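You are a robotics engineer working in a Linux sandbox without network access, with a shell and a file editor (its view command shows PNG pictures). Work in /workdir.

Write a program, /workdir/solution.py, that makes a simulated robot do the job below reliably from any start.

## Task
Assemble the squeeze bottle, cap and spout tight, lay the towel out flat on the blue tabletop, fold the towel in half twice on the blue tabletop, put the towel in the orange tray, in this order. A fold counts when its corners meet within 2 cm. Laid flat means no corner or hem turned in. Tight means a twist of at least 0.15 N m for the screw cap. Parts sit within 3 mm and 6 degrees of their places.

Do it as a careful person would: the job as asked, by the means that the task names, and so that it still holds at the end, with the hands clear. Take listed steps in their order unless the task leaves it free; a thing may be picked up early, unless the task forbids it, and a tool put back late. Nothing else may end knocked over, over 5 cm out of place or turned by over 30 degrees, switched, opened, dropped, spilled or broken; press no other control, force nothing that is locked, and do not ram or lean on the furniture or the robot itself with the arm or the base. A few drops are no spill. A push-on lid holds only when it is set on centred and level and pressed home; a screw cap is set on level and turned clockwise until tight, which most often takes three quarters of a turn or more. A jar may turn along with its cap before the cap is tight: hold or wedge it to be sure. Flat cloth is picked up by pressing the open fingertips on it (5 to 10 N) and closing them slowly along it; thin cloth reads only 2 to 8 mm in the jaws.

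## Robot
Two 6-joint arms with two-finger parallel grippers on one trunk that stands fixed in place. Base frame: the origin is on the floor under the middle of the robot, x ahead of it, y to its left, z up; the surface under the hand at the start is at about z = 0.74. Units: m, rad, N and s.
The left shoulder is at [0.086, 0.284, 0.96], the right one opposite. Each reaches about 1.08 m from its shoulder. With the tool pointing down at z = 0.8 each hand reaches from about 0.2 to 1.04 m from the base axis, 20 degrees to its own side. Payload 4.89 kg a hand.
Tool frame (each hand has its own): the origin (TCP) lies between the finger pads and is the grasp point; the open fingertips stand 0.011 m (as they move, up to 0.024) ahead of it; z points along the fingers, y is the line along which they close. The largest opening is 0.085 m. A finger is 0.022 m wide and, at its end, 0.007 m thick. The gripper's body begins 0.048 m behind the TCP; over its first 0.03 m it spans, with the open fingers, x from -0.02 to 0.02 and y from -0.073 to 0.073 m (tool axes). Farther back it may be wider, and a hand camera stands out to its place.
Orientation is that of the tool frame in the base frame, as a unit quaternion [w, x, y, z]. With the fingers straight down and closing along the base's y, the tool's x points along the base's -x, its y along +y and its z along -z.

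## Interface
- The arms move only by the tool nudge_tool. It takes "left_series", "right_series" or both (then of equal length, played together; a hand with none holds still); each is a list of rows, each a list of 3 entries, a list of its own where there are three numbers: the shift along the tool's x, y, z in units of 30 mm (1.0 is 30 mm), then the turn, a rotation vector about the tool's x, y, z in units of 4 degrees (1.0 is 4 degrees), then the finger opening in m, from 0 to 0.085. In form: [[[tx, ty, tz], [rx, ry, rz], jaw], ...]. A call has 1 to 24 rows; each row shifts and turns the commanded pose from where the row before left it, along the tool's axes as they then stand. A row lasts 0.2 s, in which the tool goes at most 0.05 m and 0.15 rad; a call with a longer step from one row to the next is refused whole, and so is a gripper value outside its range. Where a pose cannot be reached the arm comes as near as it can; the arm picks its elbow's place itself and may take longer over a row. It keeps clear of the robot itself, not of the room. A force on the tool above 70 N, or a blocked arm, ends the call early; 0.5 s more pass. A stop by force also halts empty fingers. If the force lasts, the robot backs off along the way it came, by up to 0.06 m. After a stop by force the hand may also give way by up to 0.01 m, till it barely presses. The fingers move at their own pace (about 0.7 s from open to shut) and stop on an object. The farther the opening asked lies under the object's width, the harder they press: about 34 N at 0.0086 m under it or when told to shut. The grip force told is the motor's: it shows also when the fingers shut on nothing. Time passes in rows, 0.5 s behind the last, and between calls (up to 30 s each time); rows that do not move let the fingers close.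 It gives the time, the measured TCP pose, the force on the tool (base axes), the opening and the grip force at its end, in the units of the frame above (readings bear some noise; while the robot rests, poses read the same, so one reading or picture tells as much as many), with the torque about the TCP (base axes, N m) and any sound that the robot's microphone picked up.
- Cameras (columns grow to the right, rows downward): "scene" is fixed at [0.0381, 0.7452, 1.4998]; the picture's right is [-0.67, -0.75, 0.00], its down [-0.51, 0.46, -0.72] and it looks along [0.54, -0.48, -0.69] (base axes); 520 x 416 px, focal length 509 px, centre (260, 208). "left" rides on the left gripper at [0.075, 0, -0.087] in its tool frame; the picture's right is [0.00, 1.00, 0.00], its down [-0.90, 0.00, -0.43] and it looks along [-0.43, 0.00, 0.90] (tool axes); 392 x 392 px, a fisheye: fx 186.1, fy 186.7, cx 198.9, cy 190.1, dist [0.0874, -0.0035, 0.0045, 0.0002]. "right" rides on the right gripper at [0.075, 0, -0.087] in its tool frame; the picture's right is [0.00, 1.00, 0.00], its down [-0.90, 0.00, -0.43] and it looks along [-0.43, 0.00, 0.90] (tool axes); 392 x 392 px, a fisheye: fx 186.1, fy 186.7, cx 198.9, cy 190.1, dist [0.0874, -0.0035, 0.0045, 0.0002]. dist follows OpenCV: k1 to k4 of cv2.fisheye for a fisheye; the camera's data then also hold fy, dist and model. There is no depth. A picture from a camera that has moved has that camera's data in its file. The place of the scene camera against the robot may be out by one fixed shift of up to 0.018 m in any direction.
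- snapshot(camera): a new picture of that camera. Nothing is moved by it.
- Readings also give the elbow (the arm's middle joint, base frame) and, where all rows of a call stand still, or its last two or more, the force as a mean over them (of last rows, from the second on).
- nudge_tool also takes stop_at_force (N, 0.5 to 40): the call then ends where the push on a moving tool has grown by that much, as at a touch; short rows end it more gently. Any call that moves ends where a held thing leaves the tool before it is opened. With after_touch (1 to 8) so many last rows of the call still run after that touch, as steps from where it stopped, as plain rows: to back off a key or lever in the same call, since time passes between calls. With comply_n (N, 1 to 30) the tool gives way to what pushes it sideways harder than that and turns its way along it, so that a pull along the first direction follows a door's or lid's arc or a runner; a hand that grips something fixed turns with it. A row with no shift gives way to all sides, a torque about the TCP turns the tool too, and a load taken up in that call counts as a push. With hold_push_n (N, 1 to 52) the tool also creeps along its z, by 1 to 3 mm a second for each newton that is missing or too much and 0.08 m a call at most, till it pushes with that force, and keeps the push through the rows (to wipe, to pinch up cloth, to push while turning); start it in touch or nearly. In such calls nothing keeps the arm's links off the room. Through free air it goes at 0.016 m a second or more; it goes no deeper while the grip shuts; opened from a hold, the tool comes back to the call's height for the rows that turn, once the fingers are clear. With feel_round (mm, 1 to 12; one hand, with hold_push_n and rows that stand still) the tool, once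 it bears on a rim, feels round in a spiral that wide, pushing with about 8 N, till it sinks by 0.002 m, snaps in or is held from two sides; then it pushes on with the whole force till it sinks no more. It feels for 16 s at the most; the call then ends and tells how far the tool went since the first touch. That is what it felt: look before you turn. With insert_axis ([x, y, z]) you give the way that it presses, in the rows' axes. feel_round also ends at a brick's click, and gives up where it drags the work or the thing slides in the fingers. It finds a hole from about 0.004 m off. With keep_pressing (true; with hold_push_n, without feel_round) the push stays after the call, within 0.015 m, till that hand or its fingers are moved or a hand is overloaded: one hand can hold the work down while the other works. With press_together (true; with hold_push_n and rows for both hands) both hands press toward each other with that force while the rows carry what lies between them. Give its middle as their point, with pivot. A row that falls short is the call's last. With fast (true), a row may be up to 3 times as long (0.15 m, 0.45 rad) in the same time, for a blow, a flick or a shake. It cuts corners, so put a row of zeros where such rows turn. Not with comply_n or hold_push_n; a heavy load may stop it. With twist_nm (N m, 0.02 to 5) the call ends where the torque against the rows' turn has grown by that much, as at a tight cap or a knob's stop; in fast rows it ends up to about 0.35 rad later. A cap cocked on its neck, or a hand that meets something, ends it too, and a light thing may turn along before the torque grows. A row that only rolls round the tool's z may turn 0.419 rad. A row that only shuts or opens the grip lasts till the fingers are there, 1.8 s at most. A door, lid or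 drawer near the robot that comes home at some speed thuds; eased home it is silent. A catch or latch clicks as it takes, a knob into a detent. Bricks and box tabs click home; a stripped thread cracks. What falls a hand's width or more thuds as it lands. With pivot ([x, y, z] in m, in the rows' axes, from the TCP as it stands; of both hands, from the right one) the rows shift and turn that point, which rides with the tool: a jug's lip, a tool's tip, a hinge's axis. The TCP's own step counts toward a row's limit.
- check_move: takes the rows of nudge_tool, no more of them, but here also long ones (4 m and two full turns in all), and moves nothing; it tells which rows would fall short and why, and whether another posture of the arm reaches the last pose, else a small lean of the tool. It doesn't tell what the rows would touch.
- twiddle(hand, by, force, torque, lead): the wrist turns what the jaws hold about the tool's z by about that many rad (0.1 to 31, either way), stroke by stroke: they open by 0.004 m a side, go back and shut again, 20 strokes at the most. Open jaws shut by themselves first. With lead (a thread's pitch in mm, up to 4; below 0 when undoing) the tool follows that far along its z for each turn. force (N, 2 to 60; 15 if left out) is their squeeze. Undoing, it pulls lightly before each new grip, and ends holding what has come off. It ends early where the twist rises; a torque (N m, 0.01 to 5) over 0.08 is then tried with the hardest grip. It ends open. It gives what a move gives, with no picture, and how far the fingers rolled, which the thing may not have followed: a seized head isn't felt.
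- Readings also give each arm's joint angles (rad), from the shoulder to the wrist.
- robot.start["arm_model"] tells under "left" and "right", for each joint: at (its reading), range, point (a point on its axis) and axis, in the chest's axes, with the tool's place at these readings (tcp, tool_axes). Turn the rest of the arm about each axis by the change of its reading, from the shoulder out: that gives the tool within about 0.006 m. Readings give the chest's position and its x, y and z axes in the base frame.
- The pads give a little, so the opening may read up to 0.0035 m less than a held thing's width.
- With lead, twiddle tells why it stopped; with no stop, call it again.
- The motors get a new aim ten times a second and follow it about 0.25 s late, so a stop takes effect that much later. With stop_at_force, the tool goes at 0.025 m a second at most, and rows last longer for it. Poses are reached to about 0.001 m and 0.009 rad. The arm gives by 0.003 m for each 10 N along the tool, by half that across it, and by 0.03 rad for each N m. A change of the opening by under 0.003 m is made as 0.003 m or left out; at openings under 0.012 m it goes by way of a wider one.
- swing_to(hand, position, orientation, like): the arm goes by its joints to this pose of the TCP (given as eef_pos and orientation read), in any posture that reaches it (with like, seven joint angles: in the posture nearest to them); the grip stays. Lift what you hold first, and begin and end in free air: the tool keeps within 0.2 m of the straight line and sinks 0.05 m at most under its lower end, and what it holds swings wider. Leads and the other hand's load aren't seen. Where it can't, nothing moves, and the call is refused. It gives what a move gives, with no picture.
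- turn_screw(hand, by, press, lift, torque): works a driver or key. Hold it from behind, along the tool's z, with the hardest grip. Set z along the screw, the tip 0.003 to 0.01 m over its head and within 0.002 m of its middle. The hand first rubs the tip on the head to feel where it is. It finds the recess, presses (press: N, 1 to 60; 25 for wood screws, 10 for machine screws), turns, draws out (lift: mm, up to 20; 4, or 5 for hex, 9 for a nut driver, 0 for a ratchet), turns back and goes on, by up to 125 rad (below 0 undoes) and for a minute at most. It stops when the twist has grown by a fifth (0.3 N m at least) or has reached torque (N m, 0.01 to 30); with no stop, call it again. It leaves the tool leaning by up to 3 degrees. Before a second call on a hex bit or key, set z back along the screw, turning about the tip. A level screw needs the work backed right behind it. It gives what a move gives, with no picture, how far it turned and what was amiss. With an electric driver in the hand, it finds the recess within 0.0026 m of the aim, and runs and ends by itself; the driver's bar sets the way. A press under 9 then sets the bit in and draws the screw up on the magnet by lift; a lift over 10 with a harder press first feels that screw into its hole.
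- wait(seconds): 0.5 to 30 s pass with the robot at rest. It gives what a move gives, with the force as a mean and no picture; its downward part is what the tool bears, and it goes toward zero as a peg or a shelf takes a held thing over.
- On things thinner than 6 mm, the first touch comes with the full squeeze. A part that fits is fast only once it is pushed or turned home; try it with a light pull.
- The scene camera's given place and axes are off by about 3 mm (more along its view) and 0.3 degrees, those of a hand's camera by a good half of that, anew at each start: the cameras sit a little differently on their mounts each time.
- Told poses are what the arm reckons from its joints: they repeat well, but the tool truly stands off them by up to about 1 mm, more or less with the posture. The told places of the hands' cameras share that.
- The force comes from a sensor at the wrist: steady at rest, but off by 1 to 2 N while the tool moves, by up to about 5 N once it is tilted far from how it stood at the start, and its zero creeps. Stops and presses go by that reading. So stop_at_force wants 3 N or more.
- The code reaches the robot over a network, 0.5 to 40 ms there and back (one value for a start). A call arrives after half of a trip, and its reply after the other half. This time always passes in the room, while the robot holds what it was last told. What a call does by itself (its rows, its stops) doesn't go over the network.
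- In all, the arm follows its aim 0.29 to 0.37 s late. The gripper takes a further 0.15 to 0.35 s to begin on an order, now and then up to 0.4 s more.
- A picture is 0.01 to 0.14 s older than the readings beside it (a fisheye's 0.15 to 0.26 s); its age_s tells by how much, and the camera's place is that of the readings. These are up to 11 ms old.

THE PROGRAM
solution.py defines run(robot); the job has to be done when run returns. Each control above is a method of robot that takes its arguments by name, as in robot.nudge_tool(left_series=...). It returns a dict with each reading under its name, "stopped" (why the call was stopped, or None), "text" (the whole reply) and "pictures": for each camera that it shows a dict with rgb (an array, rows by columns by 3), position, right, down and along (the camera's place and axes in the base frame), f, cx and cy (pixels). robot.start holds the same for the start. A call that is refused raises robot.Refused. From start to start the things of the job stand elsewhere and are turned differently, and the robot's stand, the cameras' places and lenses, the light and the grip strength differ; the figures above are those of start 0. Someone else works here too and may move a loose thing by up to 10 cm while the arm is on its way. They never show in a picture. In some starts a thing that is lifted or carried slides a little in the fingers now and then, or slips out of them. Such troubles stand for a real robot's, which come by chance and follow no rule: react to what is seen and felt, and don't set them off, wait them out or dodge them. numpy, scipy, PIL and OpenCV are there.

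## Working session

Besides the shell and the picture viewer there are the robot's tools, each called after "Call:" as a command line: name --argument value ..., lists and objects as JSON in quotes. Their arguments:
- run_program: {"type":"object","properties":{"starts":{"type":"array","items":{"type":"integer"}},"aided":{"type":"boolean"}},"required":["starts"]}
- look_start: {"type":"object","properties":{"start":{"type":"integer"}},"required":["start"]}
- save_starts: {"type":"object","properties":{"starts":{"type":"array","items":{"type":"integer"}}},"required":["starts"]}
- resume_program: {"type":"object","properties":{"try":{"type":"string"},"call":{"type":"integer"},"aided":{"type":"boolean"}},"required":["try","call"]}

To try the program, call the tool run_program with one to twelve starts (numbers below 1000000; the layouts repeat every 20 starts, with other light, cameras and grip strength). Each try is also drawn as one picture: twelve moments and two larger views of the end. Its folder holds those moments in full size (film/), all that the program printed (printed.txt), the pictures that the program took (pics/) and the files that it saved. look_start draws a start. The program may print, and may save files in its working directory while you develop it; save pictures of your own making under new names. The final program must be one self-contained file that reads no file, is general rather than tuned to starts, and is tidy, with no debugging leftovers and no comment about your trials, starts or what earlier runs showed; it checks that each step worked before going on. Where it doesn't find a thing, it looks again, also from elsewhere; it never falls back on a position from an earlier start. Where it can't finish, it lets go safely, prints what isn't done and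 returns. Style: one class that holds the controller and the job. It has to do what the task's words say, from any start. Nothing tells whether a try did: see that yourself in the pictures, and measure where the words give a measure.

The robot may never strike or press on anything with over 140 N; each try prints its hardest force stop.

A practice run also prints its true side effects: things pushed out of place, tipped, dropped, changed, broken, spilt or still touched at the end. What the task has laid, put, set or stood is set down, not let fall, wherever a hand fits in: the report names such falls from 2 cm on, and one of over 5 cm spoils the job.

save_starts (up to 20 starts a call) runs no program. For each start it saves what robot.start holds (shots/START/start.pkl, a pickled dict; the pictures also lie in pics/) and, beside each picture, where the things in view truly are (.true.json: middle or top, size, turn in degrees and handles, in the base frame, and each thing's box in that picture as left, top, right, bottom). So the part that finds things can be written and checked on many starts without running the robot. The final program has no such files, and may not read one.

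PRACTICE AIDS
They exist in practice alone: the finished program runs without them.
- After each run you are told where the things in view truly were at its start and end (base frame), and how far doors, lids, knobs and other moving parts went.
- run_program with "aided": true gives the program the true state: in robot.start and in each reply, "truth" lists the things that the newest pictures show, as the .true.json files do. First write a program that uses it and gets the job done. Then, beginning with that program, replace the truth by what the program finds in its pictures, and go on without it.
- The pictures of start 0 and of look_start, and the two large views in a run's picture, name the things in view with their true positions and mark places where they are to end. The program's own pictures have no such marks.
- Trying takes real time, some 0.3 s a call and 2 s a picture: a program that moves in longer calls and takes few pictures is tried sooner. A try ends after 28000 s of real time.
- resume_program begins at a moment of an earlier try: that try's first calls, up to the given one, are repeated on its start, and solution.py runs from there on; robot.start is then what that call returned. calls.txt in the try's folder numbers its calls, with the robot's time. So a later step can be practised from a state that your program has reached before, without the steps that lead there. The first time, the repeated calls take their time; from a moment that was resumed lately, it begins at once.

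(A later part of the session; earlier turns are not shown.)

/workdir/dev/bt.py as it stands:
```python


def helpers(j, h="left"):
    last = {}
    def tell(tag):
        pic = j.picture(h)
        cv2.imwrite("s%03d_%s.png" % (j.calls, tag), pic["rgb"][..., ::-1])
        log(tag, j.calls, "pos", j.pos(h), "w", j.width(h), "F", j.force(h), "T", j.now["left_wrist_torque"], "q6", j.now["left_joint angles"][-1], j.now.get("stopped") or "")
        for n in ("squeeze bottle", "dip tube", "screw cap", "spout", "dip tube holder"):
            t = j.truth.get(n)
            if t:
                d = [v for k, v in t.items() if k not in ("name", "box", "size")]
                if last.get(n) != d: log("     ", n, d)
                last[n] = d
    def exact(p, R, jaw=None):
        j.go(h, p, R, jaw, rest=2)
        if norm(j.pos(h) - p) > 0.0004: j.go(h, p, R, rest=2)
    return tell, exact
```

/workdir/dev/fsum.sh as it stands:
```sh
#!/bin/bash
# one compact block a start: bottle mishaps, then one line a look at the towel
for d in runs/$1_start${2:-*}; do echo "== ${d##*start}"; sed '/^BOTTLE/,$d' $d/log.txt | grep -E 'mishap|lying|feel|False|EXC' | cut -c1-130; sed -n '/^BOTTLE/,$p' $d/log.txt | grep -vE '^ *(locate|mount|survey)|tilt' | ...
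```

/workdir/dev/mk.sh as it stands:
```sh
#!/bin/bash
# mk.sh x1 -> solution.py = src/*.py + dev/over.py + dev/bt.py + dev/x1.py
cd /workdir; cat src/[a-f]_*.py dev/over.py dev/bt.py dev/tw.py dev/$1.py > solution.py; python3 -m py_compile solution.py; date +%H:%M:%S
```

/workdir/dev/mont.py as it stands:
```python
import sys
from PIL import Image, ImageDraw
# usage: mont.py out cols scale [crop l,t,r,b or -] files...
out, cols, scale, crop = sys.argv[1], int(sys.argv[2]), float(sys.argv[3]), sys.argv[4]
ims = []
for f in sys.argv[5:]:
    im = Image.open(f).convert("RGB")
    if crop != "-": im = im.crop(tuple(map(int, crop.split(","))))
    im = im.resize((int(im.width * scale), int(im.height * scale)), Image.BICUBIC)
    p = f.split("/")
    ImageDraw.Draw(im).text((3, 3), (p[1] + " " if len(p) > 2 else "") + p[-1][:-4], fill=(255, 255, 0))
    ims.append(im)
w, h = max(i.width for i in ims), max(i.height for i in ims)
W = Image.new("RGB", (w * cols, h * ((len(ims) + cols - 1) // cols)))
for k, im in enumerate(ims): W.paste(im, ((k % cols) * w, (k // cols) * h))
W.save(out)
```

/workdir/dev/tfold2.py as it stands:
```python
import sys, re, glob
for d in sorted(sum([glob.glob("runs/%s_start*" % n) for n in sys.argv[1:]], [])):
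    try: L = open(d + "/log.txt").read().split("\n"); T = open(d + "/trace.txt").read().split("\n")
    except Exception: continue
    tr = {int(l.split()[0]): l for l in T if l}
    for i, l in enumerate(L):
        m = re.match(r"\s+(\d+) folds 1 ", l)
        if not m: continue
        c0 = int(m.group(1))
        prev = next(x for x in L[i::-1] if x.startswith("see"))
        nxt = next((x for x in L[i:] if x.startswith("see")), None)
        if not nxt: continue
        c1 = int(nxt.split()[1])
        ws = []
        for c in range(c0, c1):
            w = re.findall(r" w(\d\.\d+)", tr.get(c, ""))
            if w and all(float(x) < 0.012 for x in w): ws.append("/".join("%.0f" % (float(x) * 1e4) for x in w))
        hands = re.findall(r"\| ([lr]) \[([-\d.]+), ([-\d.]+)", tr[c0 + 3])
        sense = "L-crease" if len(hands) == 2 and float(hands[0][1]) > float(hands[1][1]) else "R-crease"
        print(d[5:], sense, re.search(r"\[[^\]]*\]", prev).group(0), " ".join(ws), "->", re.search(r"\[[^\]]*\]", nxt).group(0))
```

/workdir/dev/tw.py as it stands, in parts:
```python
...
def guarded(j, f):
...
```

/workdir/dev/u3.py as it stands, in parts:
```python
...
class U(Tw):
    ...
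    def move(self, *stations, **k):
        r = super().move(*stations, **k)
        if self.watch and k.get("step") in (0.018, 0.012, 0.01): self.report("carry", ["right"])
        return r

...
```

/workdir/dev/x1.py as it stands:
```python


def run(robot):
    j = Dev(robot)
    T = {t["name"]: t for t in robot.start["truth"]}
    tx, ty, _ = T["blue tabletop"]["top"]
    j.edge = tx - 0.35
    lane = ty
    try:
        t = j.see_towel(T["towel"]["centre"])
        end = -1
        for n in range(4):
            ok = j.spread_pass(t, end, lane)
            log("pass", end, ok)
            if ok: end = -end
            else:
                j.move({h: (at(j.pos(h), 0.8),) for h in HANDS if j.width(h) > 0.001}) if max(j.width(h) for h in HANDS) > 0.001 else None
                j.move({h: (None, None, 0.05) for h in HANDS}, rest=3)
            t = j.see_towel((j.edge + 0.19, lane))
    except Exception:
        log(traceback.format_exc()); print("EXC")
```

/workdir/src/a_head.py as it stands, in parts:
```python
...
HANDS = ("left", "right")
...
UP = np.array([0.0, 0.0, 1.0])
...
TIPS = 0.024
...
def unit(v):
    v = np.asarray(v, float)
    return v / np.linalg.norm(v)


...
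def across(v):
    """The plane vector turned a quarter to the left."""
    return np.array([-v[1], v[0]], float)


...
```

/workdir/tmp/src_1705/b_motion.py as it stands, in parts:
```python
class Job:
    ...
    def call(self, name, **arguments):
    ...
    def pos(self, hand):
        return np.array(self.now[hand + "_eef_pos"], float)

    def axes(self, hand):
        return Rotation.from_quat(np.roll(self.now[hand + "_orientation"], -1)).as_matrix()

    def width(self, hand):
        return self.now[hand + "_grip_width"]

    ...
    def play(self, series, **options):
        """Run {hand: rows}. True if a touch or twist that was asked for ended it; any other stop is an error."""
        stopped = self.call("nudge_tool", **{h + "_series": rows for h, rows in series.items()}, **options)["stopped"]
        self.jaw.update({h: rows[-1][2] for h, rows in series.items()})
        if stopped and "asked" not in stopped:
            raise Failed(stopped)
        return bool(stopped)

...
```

```bash
cd /workdir; for s in 488 490 481; do sh dev/fsum.sh 066 $s | cut -c1-150; done
```

```text
== 488
   76 mishap the cap is not fairly in the fingers
BOTTLE 153 305.4
155 t 310 0.27 0.804 [85] 
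157 t 311 0.27 0.804 [85] ;-;h-1 F;p[.19,.41];s0.061
171 t 352 0.68 0.779 ;-;h1 F;p[.22,.59];s0.072
184 t 400 0.79 0.76 ;-;h-1 F;p[.22,.3];slack .44
196 t 444 0.89 0.769 ;-;h1 T;p[.22,.22];slack -.14
209 t 491 0.92 0.768 ;-;h-1 T;p[.22,.22];slack -.25
222 t 530 0.85 0.744 ;-;slide
231 t 551 1.0 0.745 ;-;iron
243 t 578 1.0 0.744 ;folds 0 0.3216 0.448 0.98 .85;p[.52,.22]
256 t 619 0.52 0.756 [5,9] ;folds 1 0.165 0.454 0.9629 0.0103;sense -1;p[.41,.41]
271 t 669 0.28 0.76 [20,20,2,21,5,3];-;h1 F;p[.63,.63];s0.109
286 t 718 0.33 0.776 [20,28] ;-;h-1 F;p[.48,.48];s0.122
299 t 760 0.37 0.78 [7] ;-;h1 F;p[.3,0.0];p[.3,.22];s-0.029
316 t 815 0.48 0.779 [11] ;-;h1 F;p[.63,.3];s0.079
329 t 857 0.41 0.774 [57] ;-;h-1 F;p[0.0,.22];p[0.0,.22];mishap the towel is not in the fingers
340 t 891 0.42 0.778 [56] ;-;h-1 F;p[.3,0.0];p[.3,0.0];mishap the towel is not in the fingers
351 t 933 0.43 0.781 [60] ;-;h-1 F;p[.22,0.0];p[.22,.07];mishap the towel is not in the fingers
360 t 964 0.44 0.771 [60] ;-;h-1 F;p[.22,.15];slack .46
372 t 1001 0.53 0.766 [74] ;-;h-1 T;p[.3,.22];slack -.35
387 t 1043 0.7 0.768 ;-;h-1 F;p[.19,.22];s0.024
401 t 1082 0.9 0.769 ;-;h1 T;p[.22,.22];slack -.46
414 t 1123 0.91 0.768 ;-;h-1 T;p[.22,.22];slack -.2
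427 t 1159 0.85 0.751 ;-;slide
436 t 1180 1.0 0.753 ;-;iron
448 t 1207 1.0 0.751 ;folds 0 0.324 0.451 0.967 0.0102;p[.22,.22]
461 t 1241 0.51 0.756 [15,6] ;folds 1 0.166 0.455 0.9512 0.0106;sense -1;p[.41,.41]
476 t 1290 0.28 0.758 [2,28,30,6,5,34];-;h1 F;p[.22,.22];s0.111
491 t 1334 0.56 0.767 ;-;h-1 F;p[.22,.22];s0.045
503 t 1370 0.81 0.769 ;-;h1 F;p[.22,.22];s0.058
518 t 1409 0.77 0.766 ;-;h-1 F;p[.22,.22];slack .22
532 t 1448 0.9 0.769 ;-;h1 T;p[.22,.22];slack -.42
545 t 1485 0.92 0.766 ;-;h-1 T;p[.22,.22];slack -.29
559 t 1527 0.91 0.764 ;-;h-1 T;p[.15,.22];slack -.04
574 t 1564 0.88 0.748 ;-;slide
585 t 1586 1.0 0.749 ;-;iron
597 t 1614 1.0 0.747 ;folds 0 0.3211 0.4481 0.9822 .95;p[.59,.22]
609 t 1650 0.5 0.759 [5,10] ;folds 1 0.1636 0.4551 0.9545 0.0129;sense -1;p[.48,.48]
624 t 1700 0.27 0.773 [38,5,33,6,40,10];-;h1 F;p[.15,.22];s0.026
639 t 1747 0.68 0.769 ;-;h-1 F;p[.22,.19];s0.019
652 t 1783 0.9 0.766 ;-;h1 T;p[.22,.22];s-0.0
665 t 1830 0.9 0.768 ;-;h-1 T;p[.22,.22];slack -.22
680 t 1872 0.84 0.747 ;-;slide
689 t 1893 1.0 0.746 ;-;iron
701 t 1920 1.0 0.746 ;EXC <run_path>.Stop: cap ;

== 490
BOTTLE 122 270.3
124 t 275 0.28 0.805 [87] ;-;h-1 F;p[0.0,.24];p[.2,.24];s0.030
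140 t 332 0.68 0.767 ;-;h1 F;p[.24,.24];slack .5
153 t 387 0.9 0.768 ;-;h-1 T;p[0.0,.2];p[.24,.2];slack -.12
169 t 440 0.85 0.744 ;-;slide
178 t 460 1.0 0.745 ;-;iron
190 t 487 1.0 0.745 ;folds 0 0.3255 0.449 0.9839 .83;p[.24,.24]
201 t 518 0.5 0.755 [5,9] ;folds 1 0.1672 0.4621 0.9623 0.0137;sense -1;p[.72,.44]
217 t 570 0.26 0.757 [3,6,3,7,6,5];folds 2 0.2325 0.1675 0.9771 .76;scooped .4;lifted .36
236 t 622 0.26 0.758 [5,7,2,7,4,3];-;p[.32]
249 t 656 0.25 0.779 [30,11] ;-;h1 F;p[.2,.88];s0.040
263 t 699 0.49 0.777 [13] ;-;h-1 F;p[.24,.68];s0.014
277 t 755 0.43 0.778 [18] 
279 t 757 0.43 0.778 [18] ;-;h1 F;p[.24,.2];s0.082
293 t 804 0.67 0.766 ;-;h-1 F;p[.2,.16];s0.040
305 t 838 0.86 0.77 ;-;h1 T;p[.24,.24];slack -.34
318 t 894 0.89 0.768 ;-;h-1 T;p[0.0,.2];p[.24,.2];s0.0
332 t 948 0.87 0.768 ;-;h-1 T;p[.24,0.0];p[.24,.2];slack -.33
346 t 993 0.84 0.746 ;-;slide
355 t 1013 1.0 0.749 ;-;iron
367 t 1040 1.0 0.748 ;folds 0 0.326 0.451 0.9778 .84;p[.24,.24]
380 t 1079 0.49 0.757 [5,9] ;folds 1 0.1656 0.4661 0.959 0.0139;sense -1;p[.48,.52]
395 t 1130 0.26 0.758 [2,10,10,12,11,4];folds 2 0.2314 0.1698 0.9692 .98;scooped 0.01;lifted .92
414 t 1181 0.25 0.792 [94,98,62,22,76,88];-;p[.24]
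429 t 1229 0.22 0.79 [99,35,17,86] ;-;h1 F;p[.64,0.0268];mishap stopped in row 3 (right hand): the held thing left the tool; the commanded pose is now
445 t 1292 0.27 0.792 [96,76,12,84] ;-;h1 F;p[.52,.27];s0.026
460 t 1336 0.43 0.77 [85] ;-;h-1 F;p[.27,.27];s0.024
473 t 1381 0.81 0.769 ;-;h1 T;p[.24,.27];slack -.51
486 t 1425 0.94 0.767 ;-;h-1 T;p[.2,.24];slack -.3
501 t 1464 0.83 0.75 ;-;h1 T;p[.24,.24];slack -.63
514 t 1512 0.88 0.768 ;-;h-1 T;p[.24,.24];slack -.44
527 t 1560 0.9 0.759 ;-;h-1 T;p[.24,.24];slack -.11
540 t 1593 0.85 0.748 ;-;h1 T;p[.24,.24];slack -.39
555 t 1640 0.89 0.771 ;-;h-1 T;p[.24,.24];slack -.45
568 t 1680 0.85 0.75 ;-;h1 T;p[.24,.24];slack -.75
581 t 1733 0.89 0.771 ;-;h-1 T;p[.2,.24];slack -.6
595 t 1776 0.86 0.756 ;-;h1 T;p[.24,.24];slack -.6
610 t 1825 0.89 0.771 ;-;h-1 T;p[.2,.24];slack -.33
623 t 1867 0.88 0.763 ;-;h-1 T;p[0.0,0.0];p[.24,.2];slack -.44
639 t 1936 0.84 0.75 ;EXC <run_path>.Stop: cap ;

== 481
BOTTLE 121 260.2
123 t 264 0.26 0.809 [93,30] ;-;h-1 F;p[.21,.27];s0.076
135 t 311 0.75 0.767 ;-;h1 F;p[.24,.21];s0.063
148 t 354 0.79 0.768 ;-;h-1 F;p[.12,.33];slack .84;mishap the towel is not in the fingers
163 t 412 0.22 0.789 [77] ;-;h1 F;p[.45,.45];s0.097
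179 t 465 0.41 0.771 [78] ;-;h-1 F;p[0.0,.15];p[.21,.15];slack .62
195 t 535 0.8 0.761 ;-;h1 F;p[.24,.24];s0.032
207 t 578 0.84 0.779 ;-;h1 T;p[.21,.24];slack .02
220 t 625 0.91 0.765 ;-;h-1 T;p[.24,.21];slack -.33
235 t 664 0.88 0.753 ;-;h1 T;p[.21,.24];slack -.44
250 t 708 0.9 0.768 ;-;h-1 T;p[.24,.21];slack -.33
265 t 746 0.86 0.749 ;-;slide
274 t 766 1.0 0.75 ;-;iron
286 t 794 1.0 0.749 ;folds 0 0.3253 0.4494 0.9735 .89;p[.24,0.0];mishap stopped in row 15 (right hand): the held thing left the tool; the commanded po
296 t 835 0.98 0.754 ;folds 0 0.3227 0.4485 0.959 0.0168;p[.24,.24]
309 t 875 0.51 0.755 [5,8] ;folds 1 0.1689 0.4591 0.9534 0.0118;sense 1;p[.36,.36]
324 t 923 0.27 0.758 [20,22,22,18,23,6];folds 2 0.235 0.171 0.9635 0.01;scooped .45;lifted .27;mishap the towel is not in the fingers
336 t 950 0.27 0.767 [21,23,22,14,24,12];-;h1 F;p[.21,.24];s0.102
351 t 997 0.54 0.776 ;-;h-1 F;p[.33,.24];s0.078
363 t 1037 0.55 0.781 ;-;h1 F;p[.27,.24];s0.081
378 t 1096 0.74 0.771 ;-;h-1 F;p[.24,.24];s0.015
392 t 1140 0.9 0.769 ;-;h1 F;p[.27,.27];s0.013
405 t 1184 0.95 0.759 ;-;h-1 T;p[.21,.21];s-0.011
418 t 1223 0.89 0.754 ;-;h-1 T;p[.24,.21];slack .08
431 t 1259 0.83 0.758 ;-;h1 T;p[.21,.24];slack -.37
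446 t 1308 0.89 0.77 ;-;h-1 T;p[.27,.24];slack -.38
459 t 1348 0.83 0.754 ;-;slide
470 t 1371 0.98 0.752 ;-;iron
482 t 1398 0.98 0.764 ;-;h1 T;p[0.0249,0.0];p[0.0249,.24];s-0.038
498 t 1470 0.3 0.767 [0.587,0.676,0.743,0.75]
500 t 1472 0.3 0.767 [0.587,0.676,0.743,0.75];-;h-1 F;p[.15,0.0];p[.15,.12];s-0.030
517 t 1552 0.49 0.775 ;-;h1 F;p[.27,.24];s0.034
531 t 1603 0.69 0.768 ;-;h-1 F;p[.21,.24];s0.047
544 t 1641 0.75 0.774 ;-;h-1 F;p[.21,.21];slack .73
558 t 1683 0.94 0.755 ;-;h1 T;p[.24,.24];slack -.61
571 t 1734 0.92 0.764 ;-;h-1 T;p[.24,.15];slack -.56
584 t 1770 0.87 0.746 ;-;slide
595 t 1793 1.0 0.749 ;-;iron
607 t 1820 1.0 0.748 ;folds 0 0.3242 0.4523 0.9812 .79;p[.24,.24]
620 t 1865 0.51 0.755 [7,6] ;folds 1 0.166 0.462 0.9672 0.0122;sense 1;p[.36,.33]
635 t 1912 0.26 0.761 [7,12,6,9,10,9];folds 2 0.2329 0.1679 0.9746 .88;scooped .57;lifted .33;mishap the towel is not in the fingers
647 t 1938 0.26 0.766 [7,12,6,10,10,9];folds 2 0.2315 0.1664 0.9726 .82;scooped .36;lifted .36
666 t 1990 0.25 0.777 [62,10,63,11,63,5];EXC <run_path>.Stop: cap ;
```

```bash
cd /workdir; for s in 480 489 494 495 498 491 492 499; do sh dev/fsum.sh 066 $s | cut -c1-130 | grep -E '==|mishap|BOTTLE|folds|\[[0-9]+,[0-9]+,[0-9]+,[0-9]+,[0-9]+,[0-9]+\]'; done; python3 dev/tfold2.py 066
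```

```text
== 480
   21 mishap stopped in row 4 (left hand): the held thing left the tool; the commanded pose is now the measured one
BOTTLE 146 295.5
214 t 492 1.0 0.747 ;folds 0 0.3229 0.4472 0.9766 .89;p[.23,.23]
226 t 527 0.51 0.755 [23,7] ;folds 1 0.1644 0.4562 0.9597 0.0134;sense -1;p[.4,.27];p[.4,.44]
244 t 592 0.27 0.757 [8,14,12,16,14,4];folds 2 0.2301 0.1652 0.9787 .67;scooped .61;lifted .36
263 t 643 0.26 0.764 [10,13,11,15,11,3];folds 2 0.2266 0.1658 0.9857 .57;END 644.2 [T,T,T,T];
== 489
BOTTLE 118 258.9
188 t 464 1.0 0.746 ;folds 0 0.322 0.449 0.9723 0.0104;p[.25,.28]
199 t 502 0.52 0.755 [5,9] ;folds 1 0.1651 0.456 0.959 0.0123;sense -1;p[.31,.39]
215 t 549 0.26 0.766 [7,10,5,5,6,7];folds 2 0.23 0.1672 0.9637 0.0118;scooped .67;lifted .36
236 t 602 0.26 0.759 [2,5,3,6,4,2];folds 2 0.2278 0.1663 0.983 .62;END 602.9 [T,T,T,T];
== 494
BOTTLE 138 297.8
206 t 482 1.0 0.744 ;folds 0 0.3237 0.4474 0.9809 .71;p[.32,.24]
217 t 520 0.5 0.754 [6,6] ;folds 1 0.1665 0.457 0.961 0.0105;sense -1;p[.35,.41]
232 t 566 0.26 0.769 [9,4,7,21,28,22];-;h1 F;p[.24,.51];s0.106
312 t 794 1.0 0.745 ;folds 0 0.3245 0.4502 0.9754 .82;p[.24,.27]
323 t 829 0.51 0.755 [8,5] ;folds 1 0.1661 0.458 0.9631 0.0111;sense -1;p[.49,.35]
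338 t 877 0.26 0.757 [4,15,14,19,17,5];-;h-1 F;p[.35,.24];s0.106
430 t 1149 1.0 0.746 ;folds 0 0.3235 0.4471 0.9807 .72;p[.32,.27]
441 t 1184 0.5 0.754 [5,2] ;folds 1 0.1675 0.4561 0.9608 .94;sense -1;p[.49,.35]
456 t 1230 0.26 0.754 [2,8,9,6,7,2];folds 2 0.2302 0.1657 0.979 .85;scooped .49;lifted .41
475 t 1282 0.27 0.758 [3,7,10,5,8,2];folds 2 0.2281 0.1664 0.9916 .62;END 1282.8 [T,T,T,T];
== 495
   74 mishap the cap is not fairly in the fingers
BOTTLE 207 382.4
302 t 658 1.0 0.745 ;folds 0 0.323 0.448 0.9813 .86;p[.41,.24]
315 t 700 0.51 0.756 [7,6] ;folds 1 0.166 0.4572 0.9637 0.01;sense 1;p[.37,.41]
330 t 745 0.29 0.766 [86,85,2,81,5,4];-;h1 F;p[.24,.24];s0.103
345 t 789 0.6 0.77 ;-;h-1 F;p[.54,0.0];p[.54,.24];mishap stopped in row 4 (left hand): the held thing left the tool; the commanded
428 t 1018 1.0 0.746 ;folds 0 0.3233 0.4481 0.9752 .93;p[.48,.24]
439 t 1058 0.51 0.755 [9,6] ;folds 1 0.1666 0.457 0.9587 0.013;sense 1;p[.44,.41]
454 t 1110 0.26 0.761 [4,4,4,12,13,11];folds 2 0.2314 0.1674 0.9659 0.0133;scooped .68;lifted .37
473 t 1161 0.26 0.772 [3,2,4,5,5,4];folds 2 0.227 0.168 0.9738 .85;END 1161.9 [T,T,T,T];
== 498
BOTTLE 125 259.6
200 t 477 1.0 0.746 ;folds 0 0.3208 0.448 0.9746 .91;p[.24,.28]
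213 t 515 0.51 0.755 [3,8] ;folds 1 0.1646 0.454 0.9637 0.0115;sense 1;p[.32,.32]
228 t 562 0.26 0.762 [2,5,4,8,6,2];folds 2 0.2264 0.1652 0.9717 .8;scooped .64;lifted .36
249 t 614 0.26 0.758 [3,3,3,6,4,5];folds 2 0.2251 0.1638 0.9887 .5;END 615.5 [T,T,T,T];
== 491
   107 mishap stopped in row 11 (left hand): the held thing left the tool; the commanded pose is now the measured one
BOTTLE 187 369.4
279 t 636 1.0 0.744 ;folds 0 0.3217 0.448 0.9786 .97;p[.28,.32]
292 t 674 0.51 0.755 [5,6] ;folds 1 0.1656 0.452 0.9603 0.0106;sense -1;p[.39,.48]
307 t 721 0.27 0.767 [9,11,5,9,12,10];folds 2 0.2308 0.1646 0.9762 .99;scooped .76;lifted .37
326 t 771 0.27 0.761 [4,9,5,11,8,3];folds 2 0.2267 0.1656 0.982 .58;END 771.6 [T,T,T,T];
== 492
   51 mishap stopped in row 6 (left hand): the held thing left the tool; the commanded pose is now the measured one
BOTTLE 163 325.8
232 t 522 0.99 0.748 ;folds 0 0.321 0.4437 0.9774 0.0101;p[.23,.23]
243 t 555 0.51 0.755 [5,7] ;folds 1 0.1647 0.452 0.9633 0.0127;sense 1;p[.36,.84]
259 t 613 0.26 0.76 [9,8,7,5,10,4];folds 2 0.2312 0.1656 0.9638 0.0125;scooped .63;lifted .36
278 t 665 0.26 0.758 [4,6,5,6,3,4];folds 2 0.228 0.162 0.9876 .85;END 666.0 [T,T,T,T];
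== 499
BOTTLE 128 261.1
239 t 592 1.0 0.747 ;folds 0 0.3212 0.4443 0.9781 .9;p[.24,.28]
252 t 632 0.51 0.756 [14,8] ;folds 1 0.1637 0.4535 0.9678 0.0176;sense 1;p[.32,.48];mishap a pose is out of reach
269 t 680 0.26 0.754 [2,4,5,4,6,5];folds 2 0.2293 0.1648 0.9726 .81;scooped .41;lifted .41
290 t 733 0.26 0.759 [3,4,7,2,5,2];folds 2 0.224 0.164 0.9969 .42;END 734.0 [T,T,T,T];
066_start480 R-crease [23, 7] 40/27 44 40/36 40/36 40/36 40/36 40/36 40/36 -> [8, 14, 12, 16, 14, 4]
066_start481 L-crease [5, 8] 36/36 36/36 36/36 36/36 36/36 33/36 -> [20, 22, 22, 18, 23, 6]
066_start481 L-crease [7, 6] 36/33 33/33 33/27 33/27 33/27 33/27 -> [7, 12, 6, 9, 10, 9]
066_start488 R-crease [5, 9] 41/41 37/41 37/37 37/37 37/37 37/37 -> [20, 20, 2, 21, 5, 3]
066_start488 R-crease [15, 6] 41/41 41/37 37/37 37/37 37/37 37/37 -> [2, 28, 30, 6, 5, 34]
066_start488 R-crease [5, 10] 48/48 48/44 44/44 44/44 44/44 44/44 -> [38, 5, 33, 6, 40, 10]
066_start489 R-crease [5, 9] 31/39 31/36 31/36 31/36 31/36 28/36 28/36 -> [7, 10, 5, 5, 6, 7]
066_start490 R-crease [5, 9] 72/44 44/44 44/44 40/44 40/44 40/40 40/40 -> [3, 6, 3, 7, 6, 5]
066_start490 R-crease [5, 9] 48/52 32/52 32/48 32/48 27/48 27/48 -> [2, 10, 10, 12, 11, 4]
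066_start491 R-crease [5, 6] 39/48 32/44 28/44 28/44 28/39 28/39 -> [9, 11, 5, 9, 12, 10]
066_start492 L-crease [5, 7] 36/84 32/32 32/32 36/32 36/32 36/27 36/27 -> [9, 8, 7, 5, 10, 4]
066_start494 R-crease [6, 6] 35/41 35/41 35/35 35/35 35/35 35/35 -> [9, 4, 7, 21, 28, 22]
066_start494 R-crease [8, 5] 49/35 43/32 43/32 41/32 41/32 41/32 -> [4, 15, 14, 19, 17, 5]
066_start494 R-crease [5, 2] 49/35 43/32 43/32 43/32 41/32 41/32 -> [2, 8, 9, 6, 7, 2]
066_start495 L-crease [7, 6] 37/41 31/41 31/41 31/41 31/37 31/37 -> [86, 85, 2, 81, 5, 4]
066_start495 L-crease [9, 6] 44/41 31/41 31/37 31/37 31/37 31/37 -> [4, 4, 4, 12, 13, 11]
066_start498 L-crease [3, 8] 32/32 32/32 32/32 32/32 32/32 32/32 -> [2, 5, 4, 8, 6, 2]
066_start499 L-crease [14, 8] 32/48 32/43 32/43 32/43 32/43 32/43 32/43 -> [2, 4, 5, 4, 6, 5]
```

```bash
cd /workdir; python3 dev/mont.py tmp/a.png 4 0.62 40,0,580,410 runs/066_start490/m217.png runs/066_start490/m236.png runs/066_start490/m414.png runs/066_start490/m501.png runs/066_start488/m271.png runs/066_start488/m476.png runs/066_start488/m624.png runs/066_start490/m540.png runs/066_start481/m324.png runs/066_start481/m666.png runs/066_start490/m568.png runs/066_start490/m595.png
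```

```text
(no output)
```

View /workdir/tmp/a.png

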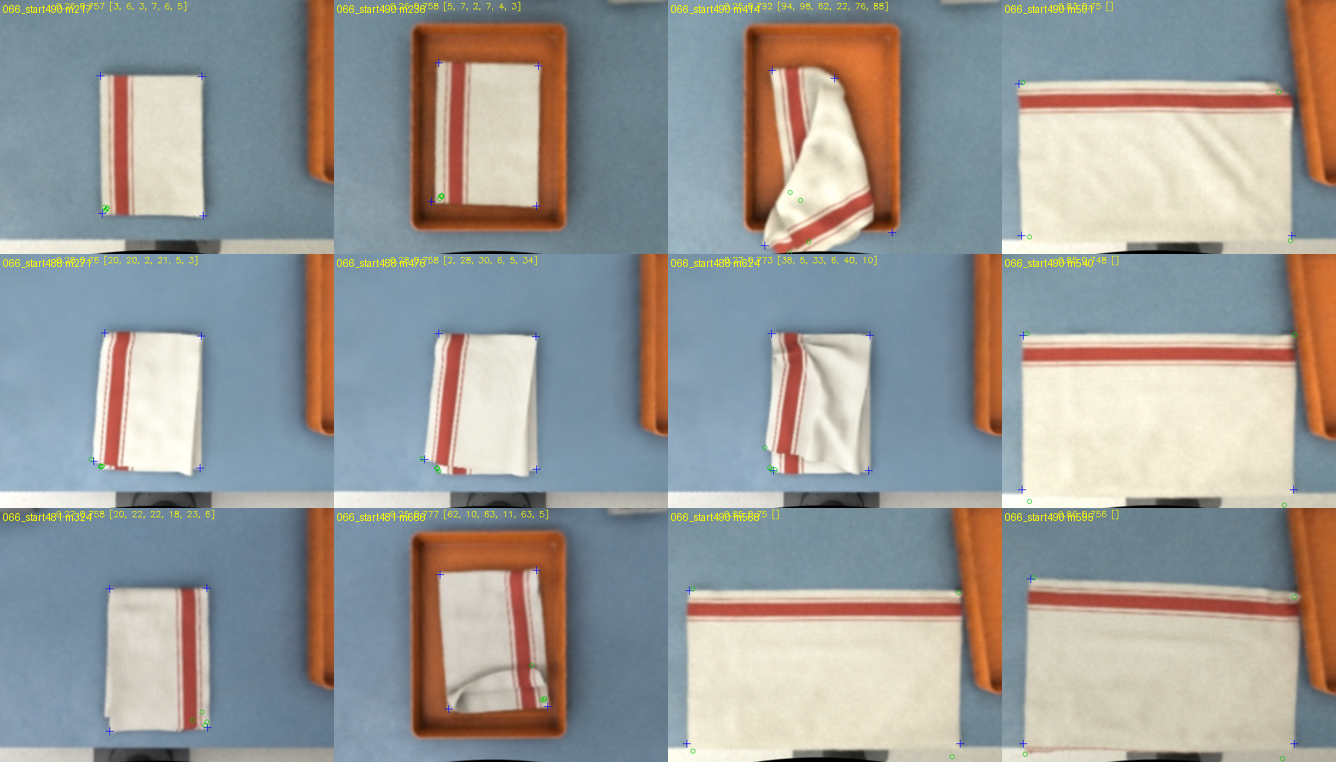

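```bash
cd /workdir; for d in runs/065_start*; do echo "$d $(grep -E '  V push' $d/log.txt | head -1)"; grep -E '  R (pinch|up|free)' $d/log.txt | head -3 | cut -c1-130; done; cat dev/w1.py | head -60
```

```text
runs/065_start402   V push 9 sense 1
  R pinch [183 -89 2] [188 -84 3] [-202 -79 -2] [-197 -77 0] 0.0032 0.0036
  R up [-5 -96 -188] [5 -79 -200] [-12 -78 -210] [-13 -82 -197] 0.0032 0.0028
  R free [-201 -98 -94] [-213 -85 -94] [-221 -76 -90] [-212 -81 -88] 0.0304 0.0304
runs/065_start408   V push 9 sense -1
  R pinch [-196 72 0] [-201 68 -2] [201 75 -2] [195 79 -1] 0.0048 0.0032
  R up [-12 77 -198] [-4 74 -204] [1 77 -204] [2 80 -198] 0.0044 0.0032
  R free [-205 84 -90] [-207 82 -93] [-205 84 -94] [-203 90 -94] 0.0296 0.0296
runs/065_start411   V push 9 sense -1
  R pinch [-183 96 -1] [-193 84 2] [201 80 -1] [198 79 0] 0.0045 0.0032
  R up [-12 71 -199] [-11 75 -203] [2 81 -207] [3 78 -201] 0.004 0.0032
  R free [-214 78 -90] [-215 75 -91] [-214 79 -93] [-212 75 -95] 0.0295 0.0305
runs/065_start412   V push 9 sense 1
  R pinch [181 -98 -1] [195 -85 -2] [-201 -77 -2] [-195 -75 0] 0.0036 0.0053
  R up [-14 -107 -154] [4 -74 -206] [-3 -77 -209] [-5 -74 -201] 0.0031 0.0048
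  R free [-128 -140 -95] [-199 -86 -95] [-199 -90 -93] [-193 -89 -90] 0.0295 0.03
runs/065_start413   V push 9 sense 1
  R pinch [202 -81 0] [202 -82 -1] [-197 -76 -2] [-198 -77 0] 0.0063 0.0049
  R up [5 -83 -198] [2 -83 -204] [-5 -82 -204] [-9 -81 -202] 0.0035 0.0049
  R free [-204 -84 -95] [-207 -81 -94] [-208 -83 -93] [-209 -84 -91] 0.0304 0.0301
runs/065_start422   V push 5 sense 1
runs/065_start428 
runs/065_start431 
runs/065_start432   V push 5 sense 1
  R pinch [173 -102 -2] [199 -80 -1] [-199 -85 -2] [-194 -85 0] 0.0036 0.0036
  R up [3 -77 -199] [-4 -81 -204] [-11 -79 -208] [-12 -82 -196] 0.0036 0.0036
  R free [-205 -86 -95] [-207 -85 -94] [-214 -80 -92] [-208 -82 -88] 0.03 0.03
runs/065_start433   V push 5 sense 1
  R pinch [182 -94 0] [197 -83 -2] [-201 -73 -2] [-201 -72 -1] 0.0044 0.0054
  R up [-7 -111 -155] [10 -77 -207] [-1 -75 -208] [-6 -76 -204] 0.0044 0.0048
  R free [-124 -142 -94] [-198 -91 -94] [-197 -90 -92] [-195 -92 -92] 0.0296 0.0296
runs/065_start442   V push 9 sense 1
  R pinch [194 -79 -1] [192 -80 -2] [-199 -84 -2] [-195 -84 0] 0.0053 0.0048
  R up [3 -75 -197] [4 -69 -205] [0 -83 -204] [-3 -77 -193] 0.0024 0.0044
  R free [-207 -71 -94] [-216 -63 -94] [-214 -81 -94] [-207 -83 -90] 0.0304 0.0304
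runs/065_start462   V push 5 sense 1


class Stop(Exception):
    pass


class W1(Tw):
    cap = 330

    def find_towel(self, expected):
        t = super().find_towel(expected)
        if self.now["time"] - self.robot.start["time"] > self.cap: raise Stop("cap")
        return t

    def track(self, tag, hands=HANDS, cam="right"):
        pic = self.call("snapshot", camera=cam)["pictures"][cam]
        cv2.imwrite("h%03d%s.png" % (self.calls, tag), pic["rgb"][..., ::-1])
        tips = np.mean([self.pos(h) + TIPS * self.axes(h)[:, 2] for h in hands], axis=0)
        log("  track", tag, self.calls, ((np.array(self.truth["towel"]["own_corners"]) - tips) * 1000).round().astype(int).tolist())

    def iron(self, towel):
        c = towel.corners
        along = unit(c[1, 1] - c[1, -1])
        middle = (c[1, 1] + c[1, -1]) / 2 + 0.012 * across(along)
        for k, half in enumerate((0.175, 0.145, 0.115, 0.085, 0.059)):
            station = self.pair(middle, along, half, 0.0)
            if k == 0:
                self.move({h: (at(p, max(self.pos(h)[2], TABLE + 0.1)), r, 0.0) for h, (p, r) in station.items()})
            else:
                self.move({h: (self.pos(h) + 0.02 * UP,) for h in HANDS}, within=1)
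            self.move({h: (p + 0.022 * UP, r) for h, (p, r) in station.items()}, {h: (p + 0.006 * UP, r) for h, (p, r) in station.items()})
            self.play({h: [[[0, 0, 0], [0, 0, 0], 0.0]] * 5 for h in HANDS}, hold_push_n=10)
        self.move({h: (self.pos(h) + 0.06 * UP,) for h in HANDS}, step=0.02)

    def fold_across(self, towel):
        self.cap = 1e9
        if self.variant % 2:
            self.iron(towel)
            towel = self.find_towel(towel.middle)
        half, length = 0.059, TOWEL_LONG / 2 - 0.02
        for sense in (1, -1):
            middle = np.mean(list(towel.corners.values()), axis=0) + 0.005 * towel.far + sense * 0.003 * towel.left
            angle = np.pi / 2 - sense * (np.pi / 2 - max(0.02, np.arctan2(sense * towel.far[1], towel.far[0])))
            lines = [np.array([np.cos(a), np.sin(a)]) for a in np.linspace(angle, np.pi / 2, 7)]
            approach = [self.pair(middle, LEFT, 0.2, 0.15), self.pair(middle, lines[0], 0.1, 0.12)]
            grip = self.pair(middle, lines[0], half, 0.0)
            turn = [self.pair(p, line, half, length + 0.04) for p, line in zip(np.linspace(middle, self.in_lane(0.04), 7), lines)]
            if self.can_reach(*approach, grip, *turn):
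                break
        self.note("sense", sense)
        self.move(*approach)
        self.pinch(grip, 0.048, 9, least=0.003)
        self.move(turn[0], step=0.015, turn=0.08)
        self.track("lift")
        self.move(*turn[1:], step=0.015, turn=0.08)
        self.track("turned")
        path = [(-0.07, length + 0.04, 0), (-0.07, 0.10, 0.15), (-0.02, 0.05, 0.45), (0.04, 0.035, 0.5), (0.15, 0.03, 0.55), (0.245, 0.016, 0.62)]
        st = [self.pair(self.in_lane(d), LEFT, half, h, p) for d, h, p in path]
        log("  reach", self.can_reach(*st))
        self.move(st[0], step=0.025, rest=4)
```

```bash
cd /workdir; ls runs/065_start412/s*.png runs/065_start433/s*.png runs/065_start432/s*.png | tr '\n' ' '; grep -nE 'hold_push_n.: 9' runs/065_start412/trace.txt | cut -c1-60; grep -E 'folds 1|V push|R pinch' runs/065_start412/log.txt runs/065_start433/log.txt | cut -c1-100; grep -E 'folds 1|sense' runs/066_start488/log.txt | cut -c1-80
```

```text
runs/065_start412/s086pinch.png runs/065_start412/s090up.png runs/065_start412/s093edge.png runs/065_start412/s095end.png runs/065_start412/s098free.png runs/065_start432/s090pinch.png runs/065_start432/s093up.png runs/065_start432/s096edge.png runs/065_start432/s098end.png runs/065_start432/s101free.png runs/065_start432/s113carry.png runs/065_start432/s115carry.png runs/065_start432/s118carry.png runs/065_start432/s122carry.png runs/065_start433/s113pinch.png runs/065_start433/s116up.png runs/065_start433/s119edge.png runs/065_start433/s121end.png runs/065_start433/s124free.png 77:85 nudge_tool t=240.3 {'hold_push_n': 9} | l [0.6838, -0.
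runs/065_start412/log.txt:   80 folds 1 0.164 0.449 0.9746 0.0082
runs/065_start412/log.txt:  V push 9 sense 1
runs/065_start412/log.txt:  R pinch [181 -98 -1] [195 -85 -2] [-201 -77 -2] [-195 -75 0] 0.0036 0.00
runs/065_start433/log.txt:   107 folds 1 0.1666 0.4514 0.9602 0.0094
runs/065_start433/log.txt:  V push 5 sense 1
runs/065_start433/log.txt:  R pinch [182 -94 0] [197 -83 -2] [-201 -73 -2] [-201 -72 -1] 0.0044 0.00
   256 folds 1 0.165 0.454 0.9629 0.0103
  sense -1
   461 folds 1 0.166 0.455 0.9512 0.0106
  sense -1
   609 folds 1 0.1636 0.4551 0.9545 0.0129
  sense -1
```

```bash
cd /workdir; cat dev/v1.py; sed -n 70,80p runs/065_start412/trace.txt | cut -c1-260; python3 - <<'E'
import cv2, numpy as np
fs=["runs/065_start412/s086pinch.png","runs/065_start412/s090up.png","runs/065_start433/s113pinch.png","runs/065_start433/s116up.png"]
ims=[cv2.resize(cv2.imread(f)[110:290,250:480],None,fx=2.6,fy=2.6,interpolation=cv2.INTER_CUBIC) for f in fs]
cv2.imwrite("tmp/a.png",np.vstack([np.hstack(ims[:2]),np.hstack(ims[2:])]))
E
```

```text
import os
RUN = int(os.path.basename(os.getcwd()).split("_")[0])


class V(Tw):
    def corners(self):
        self.call("snapshot", camera="scene")
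        return np.array(self.truth["towel"]["own_corners"])

    def jaws(self, hands, ws, push):
        for k in range(0, len(ws), 24):
            self.play({h: [[[0, 0, 0], [0, 0, 0], float(w)] for w in ws[k:k + 24]] for h in hands}, hold_push_n=push)

    def shut(self, hands, opening, push, step=0.005):
        self.jaws(hands, [opening] * 5 + [*np.arange(opening, 0.001, -step), 0, 0, 0], push)

    def report(self, tag, c0):
        c = self.corners()
        d = (c - c0)[:, 1] * -np.sign(c0[:, 1] - c0[:, 1].mean()) * 1000
        order = [0, 1, 3, 2]
        print(tag, d[order].round().astype(int).tolist(), "w", self.width("left"), self.width("right"))
        return c

    def test(self, towel, variant, dy):
        half = 0.059
        middle = np.mean(list(towel.corners.values()), axis=0) + 0.004 * towel.far + dy * towel.left
        line = towel.far
        c0 = np.array(self.truth['towel']['own_corners'])
        st = self.pair(middle, line, half, 0.0)
        if variant == "base":
            self.press(st, 0.048); self.shut(HANDS, 0.048, 9)
        elif variant == "hard":
            self.press(st, 0.048); self.jaws(HANDS, [0.048] * 4, 6); self.shut(HANDS, 0.048, 18)
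        elif variant == "lag":
            self.press(st, 0.048)
            self.shift("right", 0.012 * UP)
            self.shut(["left"], 0.048, 9)
            self.report(" crease only", c0)
            self.go("right", st["right"][0] + 0.004 * UP, step=0.005, stop_at_force=5)
            self.shut(["right"], 0.048, 9)
        elif variant == "out":
            st = self.pair(middle - 0.006 * line, line, half + 0.006, 0.0)
            self.press(st, 0.048); self.shut(HANDS, 0.048, 9)
        elif variant == "in":
            st = self.pair(middle + 0.006 * line, line, half - 0.003, 0.0)
            self.press(st, 0.048); self.shut(HANDS, 0.048, 9)
        self.report("%s dy %.3f pinched" % (variant, dy), c0)
        self.move(self.pair(middle, line, half, 0.04), step=0.015, rest=2)
        self.report(" 4 cm", c0)
        self.move(self.pair(middle, line, half, 0.008), step=0.015, rest=1)
        self.jaws(HANDS, [0, 0, 0, *np.arange(0.015, 0.066, 0.005), 0.066, 0.066, 0.066], 6)
        self.report(" back", c0)
        self.move(self.pair(middle, line, 0.075, 0.08))


def run(robot):
    j = V(robot); j.setup()
    variant = "base"
    rng = np.random.default_rng(RUN)
    def f():
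        towel = j.see_towel(j.in_lane(0.18))
        middle = np.mean(list(towel.corners.values()), axis=0) + 0.004 * towel.far
        j.move(j.pair(middle, LEFT, 0.2, 0.15), j.pair(middle, towel.far, 0.1, 0.12))
        for dy in (0.0, 0.087, -0.087, 0.0435, -0.0435):
            j.test(towel, variant, dy + rng.uniform(-0.004, 0.004))
        j.move(j.pair(middle, LEFT, 0.2, 0.15))
        j.see_towel(j.in_lane(0.18))
    guarded(j, f)
    print(open("log.txt").read()[-200:] if "EXC" in open("log.txt").read() else "")
77 nudge_tool t=214.5 {} | l [0.7092, 0.1933, 0.8556] F[0.4, 0.2, -1.5] T[-0.06, 0.16, 0.0] w0.0305 | r [0.7092, -0.2191, 0.8555] F[-0.8, 0.2, -1.0] T[-0.07, 0.04, -0.02] w0.0305 []
78 nudge_tool t=215.6 {} | l [0.71, 0.1933, 0.9099] F[0.1, 0.2, -1.8] T[-0.07, 0.13, -0.01] w0.0305 | r [0.7094, -0.2192, 0.9095] F[-0.7, 0.2, -1.3] T[-0.06, 0.06, -0.02] w0.0305 []
79 nudge_tool t=219.5 {} | l [0.3987, 0.5191, 1.0402] F[-0.4, -0.5, -0.3] T[0.09, -0.08, 0.0] w0.0852 | r [0.7146, -0.0126, 1.0208] F[0.2, 0.4, -0.1] T[-0.06, 0.02, 0.0] w0.0847 []
81 nudge_tool t=225.3 {} | l [0.691, 0.0437, 0.8916] F[-0.3, 0.1, -0.2] T[-0.03, -0.05, 0.0] w0.0852 | r [0.5495, -0.0698, 0.892] F[0.2, 0.2, 0.3] T[-0.04, 0.02, 0.02] w0.0847 []
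82 nudge_tool t=226.8 {} | l [0.7234, -0.012, 0.8832] F[-0.6, 0.3, -0.7] T[-0.05, -0.09, 0.01] w0.0852 | r [0.5201, -0.0125, 0.8839] F[0.1, 0.4, 1.0] T[-0.05, 0.02, 0.01] w0.0847 []
83 nudge_tool t=228.7 {} | l [0.6842, -0.0139, 0.789] F[-0.3, -0.2, -0.6] T[0.02, -0.05, -0.01] w0.0480 | r [0.5589, -0.0124, 0.7888] F[-0.2, 0.9, 0.6] T[-0.14, -0.02, 0.0] w0.0480 []
84 nudge_tool t=230.4 {'stop_at_force': 5} | l [0.6838, -0.0126, 0.7675] F[-0.4, 0.1, 0.3] T[-0.02, -0.09, 0.01] w0.0480 | r [0.5586, -0.0126, 0.7677] F[0.4, 0.6, 0.2] T[-0.09, 0.05, 0.02] w0.0480 []
85 nudge_tool t=240.3 {'hold_push_n': 9} | l [0.6838, -0.0123, 0.7667] F[-0.2, -0.6, 9.8] T[-0.01, -0.01, -0.01] w0.0036 | r [0.5607, -0.0122, 0.768] F[2.5, -0.4, 8.9] T[-0.13, 0.09, 0.01] w0.0053 []
87 nudge_tool t=245.8 {} | l [0.6345, 0.0179, 0.9942] F[-1.8, -0.8, -1.6] T[-0.04, 0.06, -0.04] w0.0036 | r [0.5271, -0.0434, 0.9945] F[1.9, 2.1, -0.1] T[-0.13, -0.01, 0.0] w0.0053 []
88 wait t=246.8 {'seconds': 0.5} | l [0.6343, 0.0179, 0.9942] F[-1.8, -0.7, -1.3] T[-0.07, 0.02, -0.04] w0.0036 | r [0.527, -0.0435, 0.9946] F[2.0, 2.1, 0.1] T[-0.12, 0.01, 0.0] w0.0053 []
89 nudge_tool t=250.7 {} | l [0.5002, 0.0492, 0.9992] F[0.2, -2.3, -0.6] T[-0.09, 0.01, -0.05] w0.0031 | r [0.4996, -0.0757, 0.9989] F[0.5, 3.4, -0.5] T[-0.04, 0.09, 0.01] w0.0048 []
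```

View /workdir/tmp/a.png

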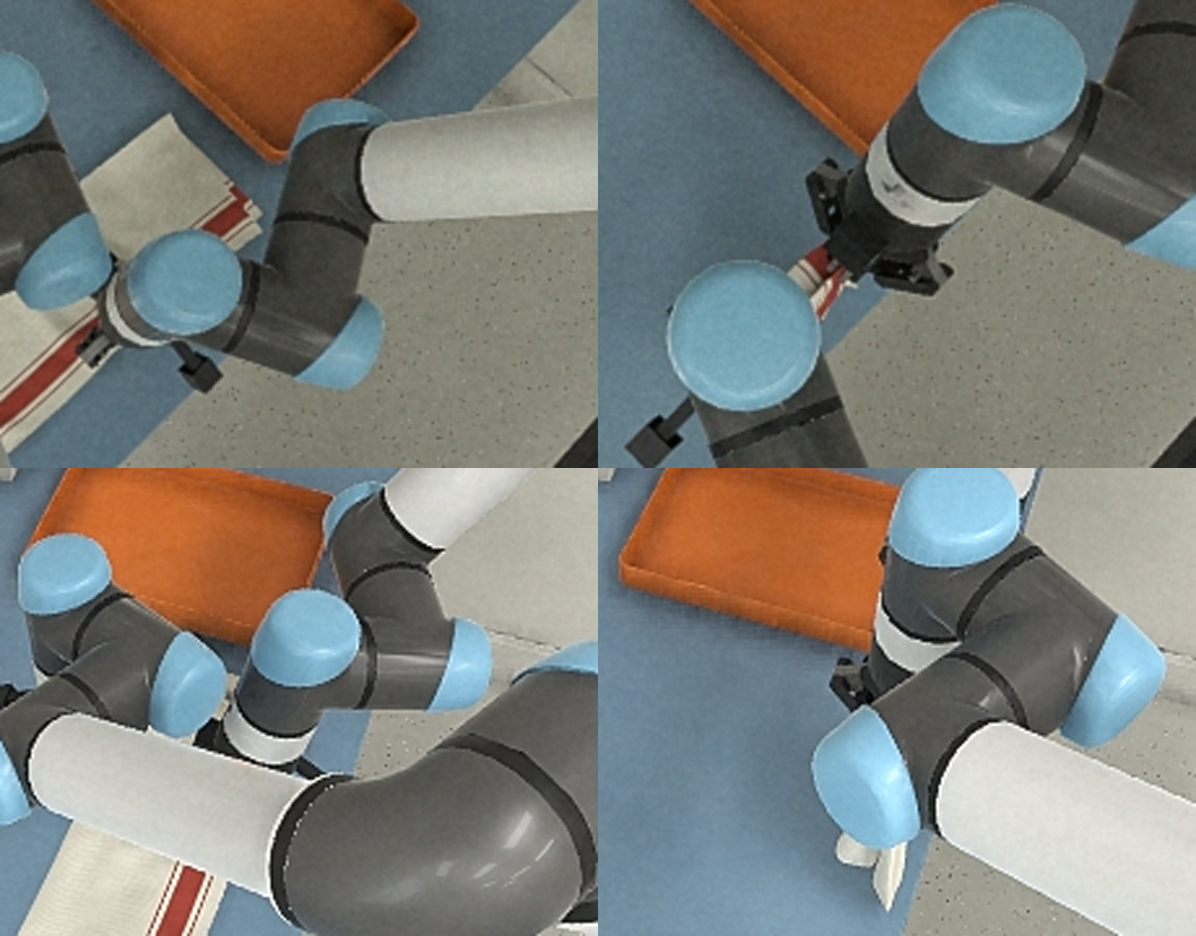

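```bash
cd /workdir; cat > dev/v3.py <<'E'


class V(Tw):
    def report(self, tag, cams=("right",)):
        for cam in cams:
            pic = self.call("snapshot", camera=cam)["pictures"][cam]
            cv2.imwrite("h%03d%s.png" % (self.calls, tag), pic["rgb"][..., ::-1])
        c = np.array(self.truth["towel"]["own_corners"])
        tips = np.mean([self.pos(h) + TIPS * self.axes(h)[:, 2] for h in HANDS], axis=0)
        left = unit((self.pos("left") - self.pos("right"))[:2])
        print(tag, " ".join("[%d %d %d]" % (1000 * x[:2] @ -across(left), 1000 * x[:2] @ left, 1000 * x[2]) for x in c - tips), *[self.width(h) for h in HANDS])

    def jaws(self, ws, push, hands=HANDS):
        self.play({h: [[[0, 0, 0], [0, 0, 0], float(w)] for w in ws] for h in hands}, hold_push_n=push)


def run(robot):
    j = V(robot)
    def f():
        j.report("open")
        for ws in ([0.048] * 5 + [0.048, 0.043, 0.038, 0.033], [0.028, 0.023], [0.018, 0.013], [0.008], [0.003, 0, 0, 0]):
            j.jaws(ws, 9)
            j.report("w%d" % (ws[-1] * 1000))
        for dz in (0.02, 0.04, 0.06, 0.06, 0.06):
            j.move({h: (j.pos(h) + dz * UP,) for h in HANDS}, step=0.015)
            j.report("up")
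    guarded(j, f)
    print(open("log.txt").read()[-200:] if "EXC" in open("log.txt").read() else "")
E
sh dev/mk.sh v3
```

```text
19:51:47
```

Call:
resume_program --try "065_start412" --call 84 --aided true

```text
start 412: the program ran to its end; ended at 248 s after 22 calls; force stops 0; side effects: wu cloth is still touched; picture: runs/067_start412/film.png
truly, at the start (base frame, m): squeeze bottle middle [0.69, 0.318, 0.804], turned -126.0 degrees; dip tube middle [0.871, 0.258, 0.806], turned -72.0 degrees; screw cap middle [0.824, 0.367, 0.752], turned -108.0 degrees; spout middle [0.884, 0.205, 0.806], turned -72.0 degrees; towel middle [0.685, 0.089, 0.757], its own corners [[0.644, 0.021, 0.741], [0.694, -0.031, 0.743], [0.704, 0.226, 0.741], [0.571, 0.205, 0.741]], 30% lying open; blue tabletop top [0.82, 0.0, 0.74], turned 90.0 degrees; tray top [0.71, -0.365, 0.744], turned -90.0 degrees; dip tube holder middle [0.879, 0.235, 0.765], turned -72.0 degrees
truly, at the end (base frame, m): squeeze bottle middle [0.69, 0.318, 0.804], turned -126.0 degrees; dip tube middle [0.871, 0.258, 0.806], turned -72.0 degrees; screw cap middle [0.824, 0.367, 0.752], turned -108.0 degrees; spout middle [0.884, 0.205, 0.806], turned -72.0 degrees; towel middle [0.612, -0.012, 0.88], its own corners [[0.542, -0.014, 0.78], [0.54, -0.012, 0.776], [0.536, -0.007, 0.774], [0.544, -0.006, 0.78]], 5% lying open; blue tabletop top [0.82, 0.0, 0.74], turned 90.0 degrees; tray top [0.71, -0.365, 0.744], turned -90.0 degrees; dip tube holder middle [0.879, 0.235, 0.765], turned -72.0 degrees; orange tray middle [0.71, -0.365, 0.757], turned -90.0 degrees
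open [219 -81 -1] [215 -81 -2] [-218 -82 -2] [-212 -79 0] 0.048 0.048
w33 [211 -80 0] [208 -81 -1] [-210 -81 -1] [-204 -78 1] 0.0331 0.0329
w23 [206 -80 -1] [203 -81 -2] [-205 -81 -2] [-199 -78 0] 0.0233 0.0228
w13 [203 -81 -1] [200 -81 -2] [-201 -78 -2] [-195 -75 0] 0.0132 0.0132
w8 [201 -80 -1] [198 -81 -2] [-200 -77 -2] [-194 -74 0] 0.0084 0.0077
w0 [200 -79 -1] [197 -80 -2] [-200 -75 -2] [-194 -73 0] 0.0036 0.0043
up [200 -78 -16] [197 -79 -17] [-200 -74 -17] [-195 -72 -14] 0.0036 0.0043
up [183 -81 -56] [180 -81 -57] [-184 -78 -57] [-178 -75 -54] 0.0036 0.0043
up [133 -83 -116] [130 -83 -117] [-135 -83 -117] [-129 -80 -114] 0.0036 0.0043
up [44 -87 -176] [40 -87 -177] [-53 -86 -177] [-50 -83 -175] 0.0036 0.0043
up [1 -78 -198] [0 -80 -202] [-5 -84 -204] [-6 -76 -198] 0.0036 0.0043
```

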